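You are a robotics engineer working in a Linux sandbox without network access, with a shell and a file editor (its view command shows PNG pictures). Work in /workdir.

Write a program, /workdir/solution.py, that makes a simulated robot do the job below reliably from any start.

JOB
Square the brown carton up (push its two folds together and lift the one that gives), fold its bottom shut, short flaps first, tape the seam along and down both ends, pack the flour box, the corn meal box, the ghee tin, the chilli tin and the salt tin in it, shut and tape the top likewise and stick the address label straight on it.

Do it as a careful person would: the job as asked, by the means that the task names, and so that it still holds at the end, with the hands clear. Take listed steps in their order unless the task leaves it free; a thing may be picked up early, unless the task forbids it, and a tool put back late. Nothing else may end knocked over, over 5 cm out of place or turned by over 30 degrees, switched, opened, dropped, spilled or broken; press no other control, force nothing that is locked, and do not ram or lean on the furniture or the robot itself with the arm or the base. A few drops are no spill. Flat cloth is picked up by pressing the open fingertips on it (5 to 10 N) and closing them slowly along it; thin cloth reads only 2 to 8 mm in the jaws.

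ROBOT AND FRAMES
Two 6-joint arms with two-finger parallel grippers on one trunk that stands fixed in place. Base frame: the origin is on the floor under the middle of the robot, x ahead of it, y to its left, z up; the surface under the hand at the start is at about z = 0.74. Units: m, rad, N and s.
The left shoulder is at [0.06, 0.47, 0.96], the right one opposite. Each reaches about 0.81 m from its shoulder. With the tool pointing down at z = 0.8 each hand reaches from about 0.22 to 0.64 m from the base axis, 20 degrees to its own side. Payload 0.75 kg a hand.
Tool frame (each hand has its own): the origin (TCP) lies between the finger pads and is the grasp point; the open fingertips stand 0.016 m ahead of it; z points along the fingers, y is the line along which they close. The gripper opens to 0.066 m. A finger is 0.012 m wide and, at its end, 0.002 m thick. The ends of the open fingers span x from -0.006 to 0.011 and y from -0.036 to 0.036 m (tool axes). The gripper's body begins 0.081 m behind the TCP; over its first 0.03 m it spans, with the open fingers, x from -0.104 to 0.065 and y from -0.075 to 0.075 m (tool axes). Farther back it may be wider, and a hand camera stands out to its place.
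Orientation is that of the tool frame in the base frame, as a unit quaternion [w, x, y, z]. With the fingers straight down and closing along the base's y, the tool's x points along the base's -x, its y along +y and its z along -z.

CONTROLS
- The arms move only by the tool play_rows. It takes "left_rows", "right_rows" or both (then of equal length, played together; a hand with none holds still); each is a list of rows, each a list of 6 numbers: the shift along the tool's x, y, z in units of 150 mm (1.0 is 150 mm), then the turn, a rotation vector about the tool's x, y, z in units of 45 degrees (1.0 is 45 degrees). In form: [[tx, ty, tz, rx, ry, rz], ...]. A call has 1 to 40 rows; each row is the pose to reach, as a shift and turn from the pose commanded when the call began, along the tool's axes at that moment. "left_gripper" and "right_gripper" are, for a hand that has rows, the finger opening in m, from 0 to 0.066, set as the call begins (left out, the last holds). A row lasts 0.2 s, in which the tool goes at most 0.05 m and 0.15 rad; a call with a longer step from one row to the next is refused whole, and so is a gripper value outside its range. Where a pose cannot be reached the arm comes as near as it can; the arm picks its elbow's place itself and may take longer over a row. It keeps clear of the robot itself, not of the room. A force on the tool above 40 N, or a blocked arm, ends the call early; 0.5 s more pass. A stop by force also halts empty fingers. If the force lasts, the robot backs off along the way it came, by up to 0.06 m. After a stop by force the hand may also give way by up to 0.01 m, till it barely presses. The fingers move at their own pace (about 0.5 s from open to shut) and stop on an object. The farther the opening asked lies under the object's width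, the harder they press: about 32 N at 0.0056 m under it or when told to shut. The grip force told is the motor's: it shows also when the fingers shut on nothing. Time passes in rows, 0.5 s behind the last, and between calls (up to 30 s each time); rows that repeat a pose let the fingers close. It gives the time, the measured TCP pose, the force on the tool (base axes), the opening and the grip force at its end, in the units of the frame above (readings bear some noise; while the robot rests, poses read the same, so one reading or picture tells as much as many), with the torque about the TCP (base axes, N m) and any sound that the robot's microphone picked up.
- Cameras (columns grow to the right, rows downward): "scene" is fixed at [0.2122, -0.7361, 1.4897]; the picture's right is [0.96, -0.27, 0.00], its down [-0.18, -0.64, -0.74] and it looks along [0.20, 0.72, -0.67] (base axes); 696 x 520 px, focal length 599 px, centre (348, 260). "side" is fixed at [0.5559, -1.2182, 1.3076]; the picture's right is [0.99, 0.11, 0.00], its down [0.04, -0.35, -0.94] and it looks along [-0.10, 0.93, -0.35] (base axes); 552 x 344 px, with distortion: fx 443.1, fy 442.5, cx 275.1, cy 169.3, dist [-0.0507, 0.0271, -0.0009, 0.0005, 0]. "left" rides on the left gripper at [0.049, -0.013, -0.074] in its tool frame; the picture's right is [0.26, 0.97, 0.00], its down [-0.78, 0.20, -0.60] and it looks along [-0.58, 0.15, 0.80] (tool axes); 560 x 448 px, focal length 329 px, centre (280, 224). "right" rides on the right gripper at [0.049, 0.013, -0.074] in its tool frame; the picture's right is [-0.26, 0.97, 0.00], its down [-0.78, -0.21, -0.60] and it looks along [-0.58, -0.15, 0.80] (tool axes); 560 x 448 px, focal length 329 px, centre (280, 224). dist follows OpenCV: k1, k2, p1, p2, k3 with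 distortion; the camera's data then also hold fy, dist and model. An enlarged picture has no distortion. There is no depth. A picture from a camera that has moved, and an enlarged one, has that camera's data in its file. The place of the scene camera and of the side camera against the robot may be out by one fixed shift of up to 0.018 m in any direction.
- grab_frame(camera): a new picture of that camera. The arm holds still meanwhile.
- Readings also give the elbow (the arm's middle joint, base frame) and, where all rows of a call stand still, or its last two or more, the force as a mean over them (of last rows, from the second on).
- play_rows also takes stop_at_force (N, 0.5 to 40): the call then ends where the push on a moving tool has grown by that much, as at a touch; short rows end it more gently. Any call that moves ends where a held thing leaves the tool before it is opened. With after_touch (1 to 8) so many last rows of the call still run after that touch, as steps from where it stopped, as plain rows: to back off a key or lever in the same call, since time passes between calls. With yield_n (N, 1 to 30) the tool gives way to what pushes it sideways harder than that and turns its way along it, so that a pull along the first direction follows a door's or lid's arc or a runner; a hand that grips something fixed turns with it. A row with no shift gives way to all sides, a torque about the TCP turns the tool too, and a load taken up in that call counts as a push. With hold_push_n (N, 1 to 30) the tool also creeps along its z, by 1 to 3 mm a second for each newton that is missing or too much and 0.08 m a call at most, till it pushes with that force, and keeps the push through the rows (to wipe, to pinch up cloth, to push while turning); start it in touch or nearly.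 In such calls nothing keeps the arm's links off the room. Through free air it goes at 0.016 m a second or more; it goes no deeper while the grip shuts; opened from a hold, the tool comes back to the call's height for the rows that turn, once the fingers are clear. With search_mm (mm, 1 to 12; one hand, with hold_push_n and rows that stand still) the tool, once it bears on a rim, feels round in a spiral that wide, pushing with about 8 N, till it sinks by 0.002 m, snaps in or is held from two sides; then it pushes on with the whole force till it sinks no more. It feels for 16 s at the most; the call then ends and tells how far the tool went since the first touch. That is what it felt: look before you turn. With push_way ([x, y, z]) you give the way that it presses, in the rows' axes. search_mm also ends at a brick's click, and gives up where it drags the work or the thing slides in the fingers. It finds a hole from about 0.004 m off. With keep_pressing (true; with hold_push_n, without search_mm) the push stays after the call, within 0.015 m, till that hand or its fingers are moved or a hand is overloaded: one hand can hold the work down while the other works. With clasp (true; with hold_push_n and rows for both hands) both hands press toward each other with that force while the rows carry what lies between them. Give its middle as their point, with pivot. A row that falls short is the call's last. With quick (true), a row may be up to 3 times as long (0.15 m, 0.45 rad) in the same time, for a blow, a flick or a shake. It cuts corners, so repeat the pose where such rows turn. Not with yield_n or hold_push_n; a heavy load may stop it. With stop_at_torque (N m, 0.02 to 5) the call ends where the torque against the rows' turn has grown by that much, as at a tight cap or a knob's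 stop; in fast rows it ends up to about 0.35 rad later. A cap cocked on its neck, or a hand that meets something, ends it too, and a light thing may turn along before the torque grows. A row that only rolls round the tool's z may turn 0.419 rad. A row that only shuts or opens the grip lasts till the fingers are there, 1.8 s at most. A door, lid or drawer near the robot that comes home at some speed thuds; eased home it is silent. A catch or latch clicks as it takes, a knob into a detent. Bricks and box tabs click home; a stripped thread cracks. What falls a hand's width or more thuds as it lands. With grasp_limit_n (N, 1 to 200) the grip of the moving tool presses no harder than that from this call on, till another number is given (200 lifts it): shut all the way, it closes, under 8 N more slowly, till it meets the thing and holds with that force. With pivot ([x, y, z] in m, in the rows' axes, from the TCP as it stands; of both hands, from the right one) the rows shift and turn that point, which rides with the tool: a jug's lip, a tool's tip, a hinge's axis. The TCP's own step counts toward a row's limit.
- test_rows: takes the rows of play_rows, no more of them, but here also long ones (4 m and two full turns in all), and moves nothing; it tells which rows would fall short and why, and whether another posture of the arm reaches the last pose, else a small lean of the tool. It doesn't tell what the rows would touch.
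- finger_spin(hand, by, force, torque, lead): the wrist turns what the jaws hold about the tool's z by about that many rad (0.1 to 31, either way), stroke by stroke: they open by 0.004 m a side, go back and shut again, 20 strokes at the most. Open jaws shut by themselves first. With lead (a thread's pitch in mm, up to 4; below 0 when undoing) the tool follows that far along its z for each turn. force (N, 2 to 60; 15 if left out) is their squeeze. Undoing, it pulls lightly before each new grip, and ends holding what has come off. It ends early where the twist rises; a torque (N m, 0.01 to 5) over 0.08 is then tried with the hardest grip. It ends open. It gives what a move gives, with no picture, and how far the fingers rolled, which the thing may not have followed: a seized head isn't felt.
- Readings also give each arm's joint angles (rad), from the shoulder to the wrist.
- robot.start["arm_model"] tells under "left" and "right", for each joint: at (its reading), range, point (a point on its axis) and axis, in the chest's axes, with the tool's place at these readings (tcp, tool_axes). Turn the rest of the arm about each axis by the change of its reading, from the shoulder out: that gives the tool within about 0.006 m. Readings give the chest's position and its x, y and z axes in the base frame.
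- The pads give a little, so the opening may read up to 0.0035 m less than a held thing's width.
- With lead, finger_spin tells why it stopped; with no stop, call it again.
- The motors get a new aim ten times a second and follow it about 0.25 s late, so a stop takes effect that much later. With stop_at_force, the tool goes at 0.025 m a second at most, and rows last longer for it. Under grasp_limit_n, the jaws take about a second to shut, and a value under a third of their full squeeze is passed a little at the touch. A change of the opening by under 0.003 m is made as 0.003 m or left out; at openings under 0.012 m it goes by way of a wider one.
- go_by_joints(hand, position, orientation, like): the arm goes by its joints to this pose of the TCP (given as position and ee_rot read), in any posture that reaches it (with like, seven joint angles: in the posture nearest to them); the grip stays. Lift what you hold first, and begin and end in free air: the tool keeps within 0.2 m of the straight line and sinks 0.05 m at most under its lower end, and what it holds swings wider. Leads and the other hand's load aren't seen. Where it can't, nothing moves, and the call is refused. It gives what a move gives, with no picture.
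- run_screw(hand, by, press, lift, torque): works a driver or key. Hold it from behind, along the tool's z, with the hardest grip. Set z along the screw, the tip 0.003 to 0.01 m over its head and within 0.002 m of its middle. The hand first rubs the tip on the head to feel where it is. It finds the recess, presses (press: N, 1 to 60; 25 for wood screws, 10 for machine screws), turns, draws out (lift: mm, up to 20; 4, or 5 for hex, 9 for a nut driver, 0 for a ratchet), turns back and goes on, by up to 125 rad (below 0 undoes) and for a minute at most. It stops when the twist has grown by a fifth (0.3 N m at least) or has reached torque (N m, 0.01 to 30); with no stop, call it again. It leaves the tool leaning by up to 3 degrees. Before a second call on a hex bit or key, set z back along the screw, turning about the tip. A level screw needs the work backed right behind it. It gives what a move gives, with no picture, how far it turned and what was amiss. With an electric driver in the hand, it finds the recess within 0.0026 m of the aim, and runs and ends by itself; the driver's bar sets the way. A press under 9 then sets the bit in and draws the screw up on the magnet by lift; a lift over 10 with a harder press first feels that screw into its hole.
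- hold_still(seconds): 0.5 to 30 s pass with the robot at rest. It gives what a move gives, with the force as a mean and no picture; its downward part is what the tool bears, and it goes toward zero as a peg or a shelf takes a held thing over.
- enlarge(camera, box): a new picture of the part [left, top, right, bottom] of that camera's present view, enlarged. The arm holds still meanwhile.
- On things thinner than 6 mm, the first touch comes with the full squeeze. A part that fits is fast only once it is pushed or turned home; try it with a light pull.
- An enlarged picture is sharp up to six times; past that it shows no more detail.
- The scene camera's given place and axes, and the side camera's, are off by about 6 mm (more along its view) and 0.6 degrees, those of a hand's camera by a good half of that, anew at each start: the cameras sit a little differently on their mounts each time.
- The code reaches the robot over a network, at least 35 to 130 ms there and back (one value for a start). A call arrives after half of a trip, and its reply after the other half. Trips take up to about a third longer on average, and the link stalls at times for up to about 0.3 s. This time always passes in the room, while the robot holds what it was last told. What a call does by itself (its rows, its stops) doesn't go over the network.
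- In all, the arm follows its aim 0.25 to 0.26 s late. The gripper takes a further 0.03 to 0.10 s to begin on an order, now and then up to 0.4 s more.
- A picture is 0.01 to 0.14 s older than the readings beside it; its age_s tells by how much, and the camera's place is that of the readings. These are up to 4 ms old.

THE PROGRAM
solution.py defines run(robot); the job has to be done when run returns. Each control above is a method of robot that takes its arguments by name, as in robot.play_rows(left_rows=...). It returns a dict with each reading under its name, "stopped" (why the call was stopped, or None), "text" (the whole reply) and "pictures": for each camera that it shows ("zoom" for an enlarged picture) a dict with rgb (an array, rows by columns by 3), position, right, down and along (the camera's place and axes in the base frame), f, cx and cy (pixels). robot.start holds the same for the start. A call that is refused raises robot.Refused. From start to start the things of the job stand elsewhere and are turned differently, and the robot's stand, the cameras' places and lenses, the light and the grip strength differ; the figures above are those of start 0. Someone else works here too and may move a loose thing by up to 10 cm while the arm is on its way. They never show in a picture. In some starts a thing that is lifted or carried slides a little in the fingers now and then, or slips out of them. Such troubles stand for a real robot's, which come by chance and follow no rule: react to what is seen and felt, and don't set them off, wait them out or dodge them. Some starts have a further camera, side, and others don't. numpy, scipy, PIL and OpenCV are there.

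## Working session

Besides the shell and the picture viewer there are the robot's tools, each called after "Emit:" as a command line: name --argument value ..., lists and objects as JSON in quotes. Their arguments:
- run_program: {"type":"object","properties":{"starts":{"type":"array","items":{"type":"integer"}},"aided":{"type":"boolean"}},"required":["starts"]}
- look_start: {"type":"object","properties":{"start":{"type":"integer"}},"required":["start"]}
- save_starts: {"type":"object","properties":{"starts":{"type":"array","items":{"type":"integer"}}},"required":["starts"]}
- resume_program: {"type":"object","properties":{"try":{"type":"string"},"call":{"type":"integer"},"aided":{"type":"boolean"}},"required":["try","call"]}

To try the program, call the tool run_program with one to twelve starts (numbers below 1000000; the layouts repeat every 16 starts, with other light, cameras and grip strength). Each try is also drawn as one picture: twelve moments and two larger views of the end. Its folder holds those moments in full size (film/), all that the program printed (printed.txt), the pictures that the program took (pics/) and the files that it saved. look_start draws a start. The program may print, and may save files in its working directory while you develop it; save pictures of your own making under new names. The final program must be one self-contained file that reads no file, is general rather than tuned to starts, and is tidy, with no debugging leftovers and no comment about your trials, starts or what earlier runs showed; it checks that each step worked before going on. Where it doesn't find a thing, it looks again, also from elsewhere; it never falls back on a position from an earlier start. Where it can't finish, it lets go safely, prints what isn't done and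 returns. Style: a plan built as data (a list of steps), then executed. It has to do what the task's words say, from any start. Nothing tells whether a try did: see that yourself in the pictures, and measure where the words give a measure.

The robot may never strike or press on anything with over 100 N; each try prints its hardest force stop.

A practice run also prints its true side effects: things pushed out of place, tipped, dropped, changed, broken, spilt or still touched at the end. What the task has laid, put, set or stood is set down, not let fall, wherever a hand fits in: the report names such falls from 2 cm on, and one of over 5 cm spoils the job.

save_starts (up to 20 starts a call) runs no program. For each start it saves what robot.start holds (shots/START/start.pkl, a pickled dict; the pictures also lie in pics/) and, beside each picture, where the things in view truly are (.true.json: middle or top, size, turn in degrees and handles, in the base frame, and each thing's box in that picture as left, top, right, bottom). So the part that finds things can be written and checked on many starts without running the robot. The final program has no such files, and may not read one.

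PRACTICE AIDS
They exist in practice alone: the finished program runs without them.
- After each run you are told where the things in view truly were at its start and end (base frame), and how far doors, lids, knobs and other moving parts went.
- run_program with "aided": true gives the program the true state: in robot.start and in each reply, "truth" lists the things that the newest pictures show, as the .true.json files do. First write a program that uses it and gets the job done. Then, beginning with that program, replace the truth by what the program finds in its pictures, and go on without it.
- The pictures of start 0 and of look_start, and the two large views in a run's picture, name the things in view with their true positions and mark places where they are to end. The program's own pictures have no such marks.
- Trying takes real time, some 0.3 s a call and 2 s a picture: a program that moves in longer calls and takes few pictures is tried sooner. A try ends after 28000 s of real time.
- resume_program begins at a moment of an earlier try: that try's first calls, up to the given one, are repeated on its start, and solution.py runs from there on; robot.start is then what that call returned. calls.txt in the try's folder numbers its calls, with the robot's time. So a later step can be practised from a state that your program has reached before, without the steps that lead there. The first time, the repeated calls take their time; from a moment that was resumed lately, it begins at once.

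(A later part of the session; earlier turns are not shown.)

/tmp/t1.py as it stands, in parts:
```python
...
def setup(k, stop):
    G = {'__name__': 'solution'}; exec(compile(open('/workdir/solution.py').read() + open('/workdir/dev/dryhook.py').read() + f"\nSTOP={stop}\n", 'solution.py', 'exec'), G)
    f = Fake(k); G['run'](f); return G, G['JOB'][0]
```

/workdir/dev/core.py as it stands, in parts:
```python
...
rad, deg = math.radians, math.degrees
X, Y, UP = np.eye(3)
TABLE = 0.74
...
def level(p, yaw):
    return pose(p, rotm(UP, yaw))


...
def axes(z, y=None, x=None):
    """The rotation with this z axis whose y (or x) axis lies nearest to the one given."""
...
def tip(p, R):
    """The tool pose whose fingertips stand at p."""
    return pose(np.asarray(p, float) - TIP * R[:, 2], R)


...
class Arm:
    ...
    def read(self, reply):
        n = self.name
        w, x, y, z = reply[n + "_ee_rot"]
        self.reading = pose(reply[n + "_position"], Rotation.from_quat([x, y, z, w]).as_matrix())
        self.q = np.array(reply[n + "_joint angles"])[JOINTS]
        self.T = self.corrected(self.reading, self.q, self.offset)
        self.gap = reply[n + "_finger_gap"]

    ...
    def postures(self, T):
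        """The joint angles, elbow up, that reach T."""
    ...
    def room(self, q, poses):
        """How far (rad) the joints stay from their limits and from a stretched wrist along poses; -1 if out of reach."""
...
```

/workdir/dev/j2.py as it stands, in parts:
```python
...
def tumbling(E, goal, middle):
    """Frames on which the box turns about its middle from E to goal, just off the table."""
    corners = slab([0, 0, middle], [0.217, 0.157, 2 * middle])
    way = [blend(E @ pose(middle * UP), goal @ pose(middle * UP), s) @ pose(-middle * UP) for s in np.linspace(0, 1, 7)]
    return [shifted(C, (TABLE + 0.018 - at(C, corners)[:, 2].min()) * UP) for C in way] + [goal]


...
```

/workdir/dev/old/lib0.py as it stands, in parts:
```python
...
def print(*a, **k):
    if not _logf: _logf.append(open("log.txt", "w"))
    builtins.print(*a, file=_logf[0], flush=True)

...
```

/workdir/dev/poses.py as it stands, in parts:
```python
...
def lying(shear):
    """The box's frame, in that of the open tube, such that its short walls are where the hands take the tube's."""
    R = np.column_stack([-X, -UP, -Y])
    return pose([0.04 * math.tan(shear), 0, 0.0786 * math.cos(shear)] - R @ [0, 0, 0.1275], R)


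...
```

View /tmp/m.png

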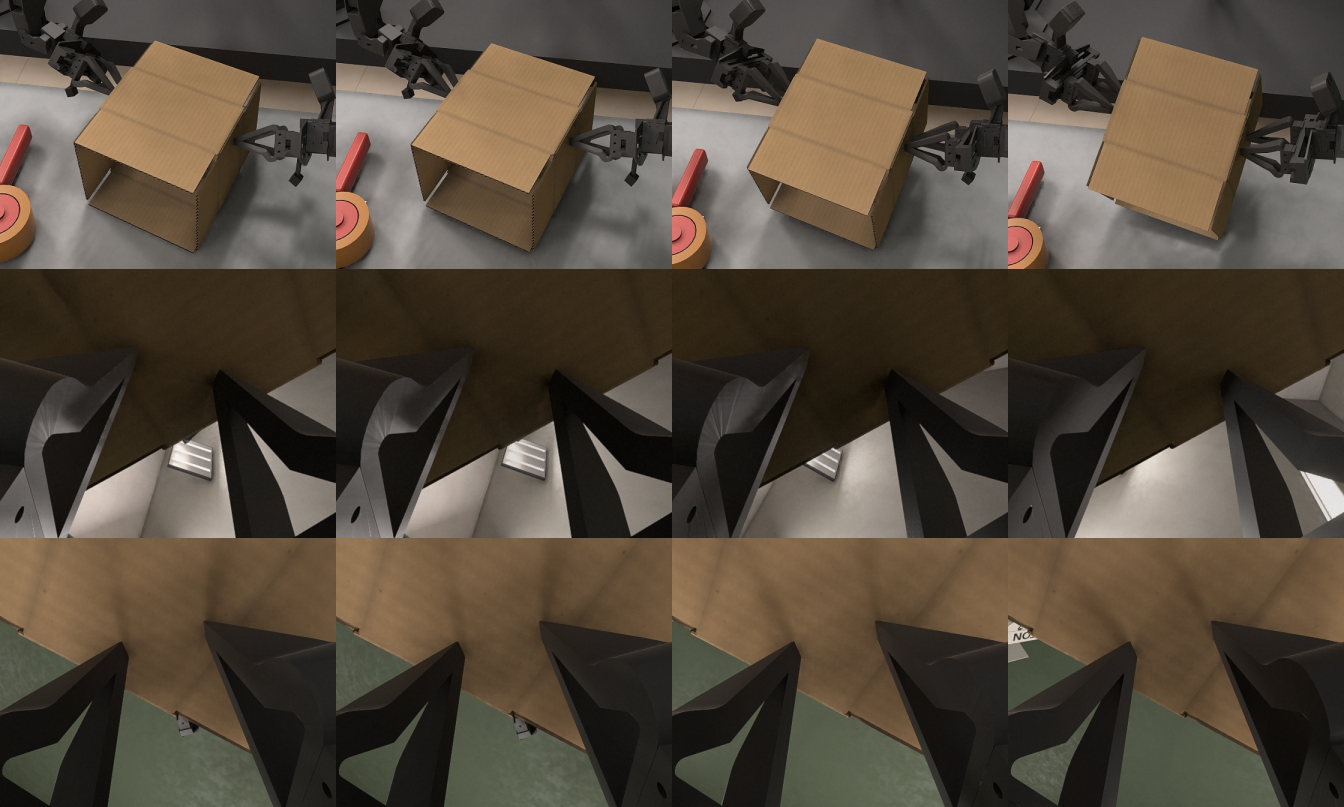

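```bash
cd /workdir/runs; for d in $(ls -d 0[89][0-9]_* 10[0-9]_* 11[0-9]_* 2>/dev/null); do [ -f $d/log.txt ] && awk -v d=$d '/^== .*stand it bottom/{p=1;next} /^==/{p=0} p&&/clasp L|over L|thud/{match($0,/C\[[^]]*\] y-?[0-9]+ t[0-9]+/); s=s" | "$1" "substr($0,RSTART,RLENGTH)} END{if(s)print d,s}' $d/log.txt; done | cut -c1-170; grep -l thud */log.txt | tail -20 | tr '\n' ' '
```

```text
095_start8  | clasp C[408,19,742] y-94 t0 | over C[278,-6,877] y-90 t90
099_start3  | clasp C[395,22,742] y-85 t0 | over C[284,1,875] y-89 t90
099_start8  | clasp C[403,21,742] y-95 t0 | over C[285,-13,876] y-90 t90
100_start0  | clasp C[439,-10,742] y-95 t0 | over C[303,-3,876] y-91 t90
100_start13  | clasp C[441,-25,742] y-95 t0 | over C[306,-9,876] y-90 t90
100_start3  | clasp C[387,21,742] y-85 t0 | over C[283,1,875] y-89 t90
100_start8  | clasp C[400,23,742] y-96 t0 | over C[279,8,877] y-90 t90
101_start0  | clasp C[427,-11,742] y-95 t0 | over C[303,-4,878] y-93 t90
101_start11  | clasp C[450,-18,742] y-95 t0 | over C[351,28,875] y-90 t90
101_start12  | clasp C[396,-4,742] y-105 t0 | over C[279,-7,876] y-93 t90
101_start13  | clasp C[439,-21,742] y-96 t0 | over C[308,-15,877] y-88 t90
101_start14  | clasp C[407,17,742] y-103 t0 | over C[355,44,877] y-88 t90
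101_start2  | clasp C[351,48,742] y-95 t0 | over C[265,59,879] y-91 t90
101_start6  | clasp C[409,12,742] y-105 t0 | over C[267,9,879] y-93 t90
101_start7  | clasp C[372,-15,742] y-109 t0 | over C[272,-2,868] y-103 t86
106_start0  | clasp C[431,-22,742] y-95 t0 | over C[316,26,876] y-92 t90
106_start1  | clasp C[382,-69,742] y-90 t0 | over C[325,17,879] y-91 t90
106_start11  | clasp C[444,-10,742] y-95 t0 | over C[352,28,873] y-90 t89
106_start13  | clasp C[440,-25,742] y-95 t0 | over C[317,18,875] y-89 t90
106_start14  | clasp C[410,20,742] y-104 t0 | over C[347,52,871] y-95 t90
106_start15  | clasp C[428,-10,742] y-84 t0 | over C[326,13,876] y-89 t90
106_start4  | clasp C[425,-4,742] y-86 t0 | over C[317,20,877] y-91 t90
106_start5  | clasp C[460,-38,742] y-96 t0 | over C[316,18,874] y-89 t89
106_start9  | clasp C[434,-24,742] y-95 t0 | over C[317,11,879] y-87 t90
109_start17  | clasp C[381,-68,742] y-90 t0 | over C[326,20,880] y-89 t89
109_start18  | clasp C[354,51,742] y-95 t0 | over C[237,50,876] y-89 t90
109_start19  | clasp C[378,36,742] y-85 t0 | over C[284,20,878] y-89 t90
109_start21  | clasp C[463,-40,742] y-96 t0 | over C[323,10,876] y-89 t90
109_start22  | clasp C[399,4,742] y-104 t0 | over C[281,18,879] y-92 t90
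109_start23  | clasp C[366,-18,742] y-109 t0 | clasp C[366,-18,742] y-109 t0 | clasp C[370,-20,742] y-109 t0 | over C[307,12,786] y-118 t24
109_start24  | clasp C[409,20,742] y-94 t0 | over C[276,13,877] y-92 t90
109_start25  | clasp C[428,-26,742] y-93 t0 | over C[322,7,876] y-91 t90
109_start26  | clasp C[350,-29,742] y-105 t0 | over C[282,19,879] y-92 t90
109_start27  | clasp C[442,-15,742] y-94 t0 | over C[361,41,874] y-89 t89
109_start28  | clasp C[394,2,742] y-109 t0 | over C[351,23,743] y-128 t2
109_start30  | clasp C[409,29,742] y-104 t0 | over C[354,49,875] y-91 t90
110_start17  | clasp C[380,-67,742] y-90 t0 | over C[328,8,881] y-90 t90
110_start18  | clasp C[350,46,742] y-95 t0 | over C[238,51,875] y-89 t90
110_start19  | clasp C[377,34,742] y-85 t0 | over C[285,22,877] y-89 t90
112_start28  | heard 
094_start8/log.txt 109_start18/log.txt 112_start28/log.txt 
```

```bash
cd /workdir/dev && cat /tmp/t1.py; cat > /tmp/q.py <<'E'
exec(open('/tmp/t1.py').read())
G,job=setup(12,2)
globals().update({k:v for k,v in G.items() if not k.startswith('__')})
print(job.L.limits.T)
def at_tube2(side, away, k, a):
    up = np.cos(a)*UP - np.sin(a)*Y
    return tip([side * (0.1086 + away), -0.04, 0.145], axes(-side * X - k * up, x=-up))
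for k,a in ((0.25,45),(0.4,45),(0.55,45),(0.4,30),(0.4,60)):
    print('lean',k,a)
    for p,g in (((0.394,0.0),(0.359,0.02)),((0.45,-0.02),(0.44,0.04)),((0.35,0.05),(0.31,0.05))):
        out=[]
        for yaw in (-70,-80,-90,-100,-110,-120):
            E=level([*p,TABLE],rad(yaw))@lying(0); goal=level([*g,TABLE],rad(90)); way=[E]+tumbling(E,goal,0.1275)
            r=[]
            for arm in job.arms:
                poses=[C@at_tube2(arm.side,0,k,rad(a)) for C in way]
                r.append(max([arm.room(q,poses) for q in arm.postures(poses[0])]+[-1]))
            out.append('%d: %.2f %.2f'%(yaw,*r))
        print('  ',p,' | '.join(out))
E
python3 /tmp/q.py
```

```text
import sys, os
sys.argv = ['dry.py']
exec(open('/workdir/dev/dry.py').read())
def setup(k, stop):
    G = {'__name__': 'solution'}; exec(compile(open('/workdir/solution.py').read() + open('/workdir/dev/dryhook.py').read() + f"\nSTOP={stop}\n", 'solution.py', 'exec'), G)
    f = Fake(k); G['run'](f); return G, G['JOB'][0]
EXC ['after', 'lying'] must be real number, not NoneType
[[-3.054 -1.815  0.035 -3.054 -1.833 -3.054]
 [ 3.054  1.222  3.107  3.054  2.199  3.054]]
lean 0.25 45
   (0.394, 0.0) -70: 0.50 0.48 | -80: 0.50 0.55 | -90: 0.50 0.55 | -100: 0.50 0.55 | -110: 0.48 0.55 | -120: 0.36 0.55
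   (0.45, -0.02) -70: 0.42 0.37 | -80: 0.42 0.37 | -90: 0.42 0.37 | -100: 0.42 0.37 | -110: 0.35 0.37 | -120: 0.20 0.37
   (0.35, 0.05) -70: 0.42 0.51 | -80: 0.47 0.59 | -90: 0.47 0.61 | -100: 0.47 0.61 | -110: 0.47 0.61 | -120: 0.36 0.54
lean 0.4 45
   (0.394, 0.0) -70: 0.50 0.56 | -80: 0.50 0.56 | -90: 0.50 0.56 | -100: 0.50 0.56 | -110: 0.50 0.56 | -120: 0.46 0.39
   (0.45, -0.02) -70: 0.40 0.35 | -80: 0.40 0.35 | -90: 0.40 0.35 | -100: 0.40 0.35 | -110: 0.40 0.35 | -120: 0.30 0.35
   (0.35, 0.05) -70: 0.42 0.60 | -80: 0.47 0.63 | -90: 0.50 0.63 | -100: 0.50 0.63 | -110: 0.50 0.46 | -120: 0.48 0.31
lean 0.55 45
   (0.394, 0.0) -70: 0.39 0.53 | -80: 0.48 0.53 | -90: 0.48 0.53 | -100: 0.48 0.53 | -110: 0.48 0.37 | -120: 0.48 -1.00
   (0.45, -0.02) -70: 0.35 0.32 | -80: 0.35 0.32 | -90: 0.35 0.32 | -100: 0.35 0.32 | -110: 0.35 0.32 | -120: 0.35 -1.00
   (0.35, 0.05) -70: 0.43 0.62 | -80: 0.46 0.62 | -90: 0.49 0.61 | -100: 0.49 0.44 | -110: 0.49 -1.00 | -120: 0.49 -1.00
lean 0.4 30
   (0.394, 0.0) -70: 0.58 0.54 | -80: 0.61 0.62 | -90: 0.61 0.63 | -100: 0.61 0.63 | -110: 0.54 0.55 | -120: 0.44 0.39
   (0.45, -0.02) -70: 0.50 0.42 | -80: 0.50 0.42 | -90: 0.50 0.42 | -100: 0.50 0.42 | -110: 0.43 0.42 | -120: 0.30 0.42
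   (0.35, 0.05) -70: 0.42 0.57 | -80: 0.46 0.64 | -90: 0.54 0.68 | -100: 0.57 0.61 | -110: 0.55 0.45 | -120: 0.47 0.30
lean 0.4 60
   (0.394, 0.0) -70: 0.40 0.45 | -80: 0.40 0.45 | -90: 0.40 0.45 | -100: 0.40 0.45 | -110: 0.40 0.45 | -120: 0.39 0.44
   (0.45, -0.02) -70: 0.30 0.28 | -80: 0.30 0.28 | -90: 0.30 0.28 | -100: 0.30 0.28 | -110: 0.30 0.28 | -120: 0.28 0.28
   (0.35, 0.05) -70: 0.39 0.53 | -80: 0.39 0.53 | -90: 0.39 0.53 | -100: 0.39 0.53 | -110: 0.39 0.51 | -120: 0.38 0.35
```

```bash
cd /workdir/dev; wc -l *.py; cat b; cat core.py
```

```text
    41 c1.py
   424 core.py
   148 dbg.py
    39 dry.py
    24 dryhook.py
     4 ed.py
   220 j0.py
   217 j1.py
   285 j2.py
   241 j3.py
   134 j4.py
    60 j5.py
    31 mont.py
    14 off.py
    17 p1.py
    63 plan.py
   190 poses.py
    17 recal.py
    22 topv.py
    28 ut.py
    11 v1.py
    17 v2.py
     8 v3.py
    17 v4.py
     7 v5.py
     3 v6.py
   309 vis.py
    38 vt.py
  2629 total
#!/bin/bash
# b [extra python lines]: builds the development solution
cd /workdir/dev; printf '%s\n' "$@" > /tmp/extra.py
./mk.sh core.py vis.py j0.py j1.py poses.py $(ls j[2-9].py) plan.py dbg.py /tmp/extra.py
import collections
import contextlib
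import copy
import itertools
import math

import cv2
import numpy as np
from scipy.ndimage import map_coordinates
from scipy.spatial.transform import Rotation

rad, deg = math.radians, math.degrees
X, Y, UP = np.eye(3)
TABLE = 0.74
TIP = 0.016


class Trouble(Exception):
    """A step did not work and cannot be mended."""


# ---------------------------------------------------------------- geometry

def unit(v):
    v = np.asarray(v, float)
    return v / np.linalg.norm(v)


def heading(angle):
    return np.array([math.cos(angle), math.sin(angle), 0.0])


def wrap(angle, period=2 * math.pi):
    return (angle + period / 2) % period - period / 2


def rotm(axis, angle):
    x, y, z = unit(axis)
    K = np.array([[0, -z, y], [z, 0, -x], [-y, x, 0]])
    return np.eye(3) + math.sin(angle) * K + (1 - math.cos(angle)) * K @ K


def rotvec(R):
    return Rotation.from_matrix(R).as_rotvec()


def pose(p, R=None):
    T = np.eye(4)
    T[:3, 3] = p
    if R is not None:
        T[:3, :3] = R
    return T


def level(p, yaw):
    return pose(p, rotm(UP, yaw))


def inv(T):
    return pose(-T[:3, :3].T @ T[:3, 3], T[:3, :3].T)


def at(T, p):
    return np.asarray(p, float) @ T[:3, :3].T + T[:3, 3]


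def axes(z, y=None, x=None):
    """The rotation with this z axis whose y (or x) axis lies nearest to the one given."""
    z = unit(z)
    if y is not None:
        y = unit(np.asarray(y, float) - z * np.dot(y, z))
        return np.column_stack([np.cross(y, z), y, z])
    x = unit(np.asarray(x, float) - z * np.dot(x, z))
    return np.column_stack([x, np.cross(z, x), z])


def slant(degrees, toward):
    """The direction that leans so far from straight down toward a level one."""
    return -UP * math.cos(rad(degrees)) + np.asarray(toward) * math.sin(rad(degrees))


def tip(p, R):
    """The tool pose whose fingertips stand at p."""
    return pose(np.asarray(p, float) - TIP * R[:, 2], R)


def shifted(T, d):
    return pose(T[:3, 3] + np.asarray(d, float), T[:3, :3])


def backed(T, d):
    return shifted(T, -d * T[:3, 2])


def swung(T, point, axis, angle):
    R = rotm(axis, angle)
    return pose(point + R @ (T[:3, 3] - point), R @ T[:3, :3])


def blend(A, B, s):
    turn = Rotation.from_rotvec(s * rotvec(A[:3, :3].T @ B[:3, :3])).as_matrix()
    return pose(A[:3, 3] + s * (B[:3, 3] - A[:3, 3]), A[:3, :3] @ turn)


def carried(T, A, B):
    """T, shifted and turned on the spot as much as it takes from A to B."""
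    return pose(T[:3, 3] + B[:3, 3] - A[:3, 3], B[:3, :3] @ A[:3, :3].T @ T[:3, :3])


def twist(v):
    return pose(v[3:], Rotation.from_rotvec(v[:3]).as_matrix())


def yaw_of(T):
    return math.atan2(T[1, 0], T[0, 0])


def apart(A, B):
    return np.linalg.norm(A[:3, 3] - B[:3, 3]), np.linalg.norm(rotvec(A[:3, :3].T @ B[:3, :3]))


def camera_pose(picture):
    return pose(picture["position"], np.column_stack([picture[k] for k in ("right", "down", "along")]))


# ---------------------------------------------------------------- the arms

REACH, FULL_REACH, ELBOW_ROOM = 0.585, 0.599, 0.05
JOINTS = [0, 1, 3, 4, 5, 6]
STIFFNESS = np.array([65.0, 300, 300, 30, 80, 13])
HAND = np.array([[0, 0.036, TIP], [0, -0.036, TIP], [0, 0.075, -0.078], [0, -0.075, -0.078], [0.066, 0, -0.075],
                 [-0.11, 0, -0.10], [-0.11, 0, -0.145], [0.04, 0, -0.2], [-0.04, 0, -0.2]])


class Arm:
    """One arm: its kinematics, its readings, where it is meant to be (aim) and what it was told (cmd)."""

    def __init__(self, name, start):
        model, chest = start["arm_model"][name], np.array(start["chest position"])
        self.name = name
        self.side = 1 if name == "left" else -1
        self.zero = np.array(model["at"])[JOINTS]
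        self.limits = np.array(model["range"])[JOINTS]
        self.points = np.array(model["point"])[JOINTS] + chest
        self.axes = np.array([unit(model["axis"][i]) for i in JOINTS])
        R = np.array(model["tool_axes"]).T
        self.home = pose(np.array(model["tcp"]) + chest, axes(R[:, 2], y=R[:, 1]))
        self.shoulder = self.points[1]
        self.wall = abs(self.shoulder[1]) + 0.15
        self.offset, self.lens = np.zeros(6), np.zeros(6)
        self.park = pose([0.33, 0.33 * self.side, 1.03], axes(-UP, y=Y))
        self.hold(None)
        self.read(start)
        self.rebase()
        self.mount = inv(self.reading) @ camera_pose(start["pictures"][name])

    def read(self, reply):
        n = self.name
        w, x, y, z = reply[n + "_ee_rot"]
        self.reading = pose(reply[n + "_position"], Rotation.from_quat([x, y, z, w]).as_matrix())
        self.q = np.array(reply[n + "_joint angles"])[JOINTS]
        self.T = self.corrected(self.reading, self.q, self.offset)
        self.gap = reply[n + "_finger_gap"]

    def corrected(self, T, q, offset):
        """Where the tool is when it reads T at the joint readings q, if these are out by offset."""
        return carried(T, self.fk(q - self.offset)[0], self.fk(q - self.offset + offset)[0])

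    def calibrate(self, offset, lens):
        """Take over by how much the joints' readings and the place of the hand's camera are out."""
        self.aim = carried(self.aim, self.fk(self.q_aim)[0], self.fk(self.q_aim - self.offset + offset)[0])
        self.offset, self.lens = offset, lens
        self.T = self.corrected(self.reading, self.q, offset)

    def hold(self, weight, middle=(0, 0, 0), contact=(0, 0, TIP)):
        """Note what the hand carries: its weight (N), its middle and the point that it pushes with (tool frame)."""
        self.burden, self.contact = (weight or 0.0, np.array(middle, float)), np.array(contact, float)

    def rebase(self):
        """Begin anew from where the arm is, as the robot does after a stop."""
        self.aim, self.cmd = self.T, self.reading
        self.q_aim = self.ik(self.T, self.q)[0]
        self.slack, self.push, self.trim = np.zeros(6), np.zeros(3), np.zeros(3)

    @property
    def tips(self):
        return at(self.T, [0, 0, TIP])

    @property
    def lag(self):
        """How far the fingertips are short of their aim."""
        return at(self.aim, [0, 0, TIP]) - self.tips

    def fk(self, q):
        R, t = np.eye(3), np.zeros(3)
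        points, lines = np.empty((6, 3)), np.empty((6, 3))
        for i in range(6):
            points[i], lines[i] = R @ self.points[i] + t, R @ self.axes[i]
            R = R @ rotm(self.axes[i], q[i] + self.offset[i] - self.zero[i])
            t = points[i] - R @ self.points[i]
        return pose(t, R) @ self.home, points, lines

    def ik(self, T, q, rounds=40):
        q = np.array(q, float)
        for _ in range(rounds):
            F, points, lines = self.fk(q)
            e = np.r_[T[:3, 3] - F[:3, 3], 0.2 * rotvec(T[:3, :3] @ F[:3, :3].T)]
            if np.linalg.norm(e) < 1e-4:
                break
            J = np.vstack([np.cross(lines, F[:3, 3] - points).T, 0.2 * lines.T])
            d = J.T @ np.linalg.solve(J @ J.T + 1e-4 * np.eye(6), e)
            q = np.clip(q + d * min(1, 0.4 / np.abs(d).max()), self.limits[:, 0], self.limits[:, 1])
        return q, np.linalg.norm(e)

    def postures(self, T):
        """The joint angles, elbow up, that reach T."""
        found = []
        for roll in (-2.2, -0.7, 0.7, 2.2):
            for bend in (-1.0, 1.0):
                for spin in (-1.6, 1.6):
                    q, miss = self.ik(T, [0.6, 0.3, 1.5, roll, bend, spin], 25)
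                    if miss < 3e-4 and all(np.abs(q - other).max() > 0.1 for other in found):
                        found.append(q)
        return found

    def room(self, q, poses):
        """How far (rad) the joints stay from their limits and from a stretched wrist along poses; -1 if out of reach."""
        least, T = 1.0, self.fk(q)[0]
        for goal in poses:
            d, a = apart(T, goal)
            n = max(1, math.ceil(max(d / 0.04, a / 0.15)))
            for i in range(n):
                nxt, miss = self.ik(blend(T, goal, (i + 1) / n), q, 12)
                if miss > 3e-4 or np.abs(nxt - q).max() > 0.7:
                    return -1.0
                q = nxt
                least = min(least, (q - self.limits[:, 0]).min(), (self.limits[:, 1] - q).min(), abs(q[4]))
            T = goal
        return least

    def route(self, q_goal):
        """Joint angles by which the wrist turns evenly to q_goal while no part of the hand sinks on the way."""
        ends = self.aim, self.fk(q_goal)[0]
        lowest = [at(T, HAND)[:, 2].min() for T in ends]
        n = math.ceil(max(apart(*ends)[0] / 0.035, np.abs(q_goal - self.q_aim).max() / 0.1, 1))
        way = []
        for s in np.arange(1, n) / n:
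            q = self.q_aim + s * (q_goal - self.q_aim)
            for _ in range(8):
                F, points, lines = self.fk(q)
                e = blend(*ends, s)[:3, 3] - F[:3, 3]
                e[2] = lowest[0] + s * (lowest[1] - lowest[0]) - at(F, HAND)[:, 2].min()
                e = self.drawn_in(shifted(F, e), 1.0)[:3, 3] - F[:3, 3]
                J = np.cross(lines[:3], F[:3, 3] - points[:3]).T
                q[:3] += np.clip(J.T @ np.linalg.solve(J @ J.T + 2e-3 * np.eye(3), e), -0.2, 0.2)
                q[2] = np.clip(q[2], 0.6, 2.8)
            way.append(q)
        return way + [q_goal]

    def span(self, T):
        """How far the wrist is from the shoulder with the tool at T."""
        return np.linalg.norm(at(T, [0, 0, -0.2]) - self.shoulder)

    def elbow_out(self, T):
        """How far the elbow, if it folds back, stands out to the left of the shoulder with the tool at T."""
        d = at(T, [0, 0, -0.2]) - self.shoulder
        rise = math.atan2(d[2], math.hypot(*d[:2])) + math.acos(min(np.linalg.norm(d) / 0.606, 1))
        return 0.306 * min(math.cos(rise), 0) * unit(d[:2])[1]

    def drawn_in(self, T, reach=FULL_REACH):
        """T, shifted level as far as it takes to bring the wrist within reach and to keep hand and elbow off the wall."""
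        T = shifted(T, min(self.wall - np.interp(T[2, 3], [0.82, 0.9], [0, 0.02]) - at(T, HAND)[:, 1].max(), 0) * Y)
        d = at(T, [0, 0, -0.2]) - self.shoulder
        out = unit(d * [1, 1, 0])
        while self.elbow_out(T) > ELBOW_ROOM:
            T = shifted(T, 0.002 * out)
        return shifted(T, min(math.sqrt(max(reach ** 2 - d[2] ** 2, 0)) - d @ out, 0) * out)

    def gaze(self, eye, target, down=-UP):
        """The tool pose that puts the hand's camera at eye, with target in its picture above the fingers."""
        return pose(eye, axes(np.asarray(target) - eye, y=down) @ rotm(X, -0.2)) @ inv(self.mount)

    def give(self, way):
        """How far (m) the fingertips yield along way for each newton along it."""
        F, points, lines = self.fk(self.q_aim)
        return float(((np.cross(lines, at(F, self.contact) - points) @ way) ** 2 / STIFFNESS).sum())

    def advance(self, T, push):
        """Aim at T with this push at the fingertips; returns the pose to command, which leads by the joints' give."""
        q, _ = self.ik(shifted(T, self.trim), self.q_aim)
        F, points, lines = self.fk(q)
        lever = np.cross(lines[1], points[4] - points[1])[2]
        low = np.array([-0.003, min(0.068 * lever, -0.008), -0.016, -0.003, -0.004, -0.004])
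        high = np.array([0.003, 0.010 * lever, 0.0, 0.003, 0.004, 0.004])
        give = np.cross(lines, at(F, self.contact) - points) / STIFFNESS[:, None]
        sag = np.cross(lines, at(F, self.burden[1]) - points)[:, 2] * self.burden[0] / STIFFNESS
        self.slack = np.clip(self.slack + 3 * (q - self.q_aim) + 4 * give @ (push - self.push), low, high)
        self.aim, self.q_aim, self.push = T, q, push
        if self.side > 0: watch_wall(points[2], T)  #D
        return carried(shifted(T, self.trim), F, self.fk(q - self.offset + self.slack + sag + give @ push)[0])


class Bot:
    """Moves both arms through absolute poses."""

    def __init__(self, robot):
        self.robot = robot
        self.last, self.sounds = robot.start, ""
        self.L, self.R = Arm("left", robot.start), Arm("right", robot.start)
        self.arms = (self.L, self.R)

    def took(self, reply):
        self.last = reply
        self.sounds += str(reply.get("heard") or "") + " "
        for arm in self.arms:
            arm.read(reply)
        return reply

    def listen(self):
        """What has been heard since the last time."""
        sounds, self.sounds = self.sounds, ""
        return sounds

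    def tell(self, arm, T, q):
        """Command the pose T outright, in the posture q."""
        x, y, z, w = Rotation.from_matrix(T[:3, :3]).as_quat()
        like = np.insert(q, 2, 0.0).tolist()
        try:
            self.took(self.robot.go_by_joints(hand=arm.name, position=T[:3, 3].tolist(), orientation=[w, x, y, z], like=like))
        except self.robot.Refused:
            log("      REFUSED", sys.exc_info()[1])  #D
            return False
        arm.cmd = T
        return not self.last["stopped"]

    def anchor(self, arm):
        """Make the arm's command the one that keeps it where it is, after it has fallen short."""
        log("      ANCHOR", arm.name, mm(arm.lag))  #D
        slack = arm.slack
        arm.rebase()
        arm.slack = slack
        arm.cmd = arm.advance(arm.aim, arm.push)
        self.tell(arm, arm.cmd, arm.q)

    def change_posture(self, arm, q_goal):
        """Go to q_goal by rows, but by the joints where the wrist passes through its stretched position."""
        log("      route", arm.name, arm.q_aim.round(2), q_goal.round(2)) if VERBOSE else 0  #D
        way, side = arm.route(q_goal), np.sign(arm.q_aim[4])
        before = [q for q in way if q[4] * side > 0.25 or q_goal[4] * side > 0]
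        after = [q for q in way[len(before):] if q[4] * side < -0.25] or way[len(before):][-1:]
        if before and self.move({arm: [arm.fk(q)[0] for q in before]}, step=0.04, turn=0.14):
            return
        if after:
            arm.q_aim = after[0]
            if not self.tell(arm, arm.advance(arm.fk(after[0])[0], arm.push), after[0]):
                return self.anchor(arm)
            self.move({arm: [arm.fk(q)[0] for q in after]}, step=0.04, turn=0.14)

    def ready(self, arm, poses):
        """Take the arm through free air to the first of poses, in a posture from which it can follow the others."""
        arm.trim, poses = np.zeros(3), [arm.drawn_in(T) for T in poses]
        for attempt in range(3):
            if attempt and arm.tips[2] < TABLE + 0.2:
                self.move({arm: shifted(arm.aim, 0.06 * UP)})
            if arm.room(arm.q_aim, poses) > 0.15:
                self.move({arm: poses[0]}, step=0.04, turn=0.13)
            else:
                scored = [(min(arm.room(q, poses), 0.3) - 0.03 * np.abs(q - arm.q).sum(), tuple(q)) for q in arm.postures(poses[0])]
                if not scored or max(scored)[0] < -0.5:
                    break
                self.change_posture(arm, np.array(max(scored)[1]))
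            if apart(arm.T, arm.aim)[0] > 0.025:
                self.anchor(arm)
            arm.q_aim = arm.ik(arm.aim, arm.q)[0]
            if apart(arm.aim, poses[0])[0] < 0.001 and arm.room(arm.q_aim, poses) > 0:
                return
        raise Trouble(f"the {arm.name} arm cannot reach its work")

    def settle(self, *arms):
        """Make up, in the moves that follow, for how far these hands rest from their aims in free air."""
        for arm in arms:
            arm.trim = np.clip(arm.trim + arm.lag, -0.02, 0.02)

    def move(self, ways, grips=None, pushes=None, step=0.03, turn=0.11, rest=0, **options):
        """Take each arm in ways through its poses, together. Returns why it was stopped, or None."""
        grips, pushes = grips or {}, pushes or {}
        ways = {arm: [arm.drawn_in(T) for T in np.reshape(w, (-1, 4, 4))] for arm, w in ways.items()}
        for arm in list(grips) + list(pushes):
            ways.setdefault(arm, [arm.aim])
        legs = max(len(w) for w in ways.values())
        ways = {arm: [arm.aim] + w + [w[-1]] * (legs - len(w)) for arm, w in ways.items()}
        aims = {arm: [] for arm in ways}
        for i in range(legs):
            spans = [apart(w[i], w[i + 1]) for w in ways.values()]
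            n = max(1, *(math.ceil(max(d / step, a / turn)) for d, a in spans))
            for arm, w in ways.items():
                aims[arm] += [arm.drawn_in(blend(w[i], w[i + 1], (j + 1) / n)) for j in range(n)]
        cmds = {}
        for arm, poses in aims.items():
            first, last = arm.push, np.asarray(pushes.get(arm, np.zeros(3)), float)
            cmds[arm] = [arm.cmd] + [arm.advance(T, first + (last - first) * (j + 1) / len(poses)) for j, T in enumerate(poses)]
        rows = {arm: [] for arm in ways}
        for i in range(len(next(iter(aims.values())))):
            spans = [apart(c[i], c[i + 1]) for c in cmds.values()]
            n = max(1, *(math.ceil(max(d / min(0.048, step + 0.008), a / 0.145)) for d, a in spans))
            for arm, c in cmds.items():
                rows[arm] += [blend(c[i], c[i + 1], (j + 1) / n) for j in range(n)]
        for arm in rows:
            rows[arm] += rows[arm][-1:] * rest
        for i in range(0, len(next(iter(rows.values()))), 40):
            call = dict(options)
            for arm, poses in rows.items():
                steps = [inv(arm.cmd) @ T for T in poses[i:i + 40]]
                call[arm.name + "_rows"] = [np.r_[D[:3, 3] / 0.15, rotvec(D[:3, :3]) / (math.pi / 4)].tolist() for D in steps]
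                arm.cmd = poses[i:i + 40][-1]
                if i == 0 and arm in grips:
                    call[arm.name + "_gripper"] = float(grips[arm])
            stopped = self.took(self.robot.play_rows(**call))["stopped"]
            if stopped or "out of reach" in self.last["text"]:
                for arm in rows:
                    (Arm.rebase if stopped else self.anchor)(arm)
                return stopped or "out of reach"
        return None
```

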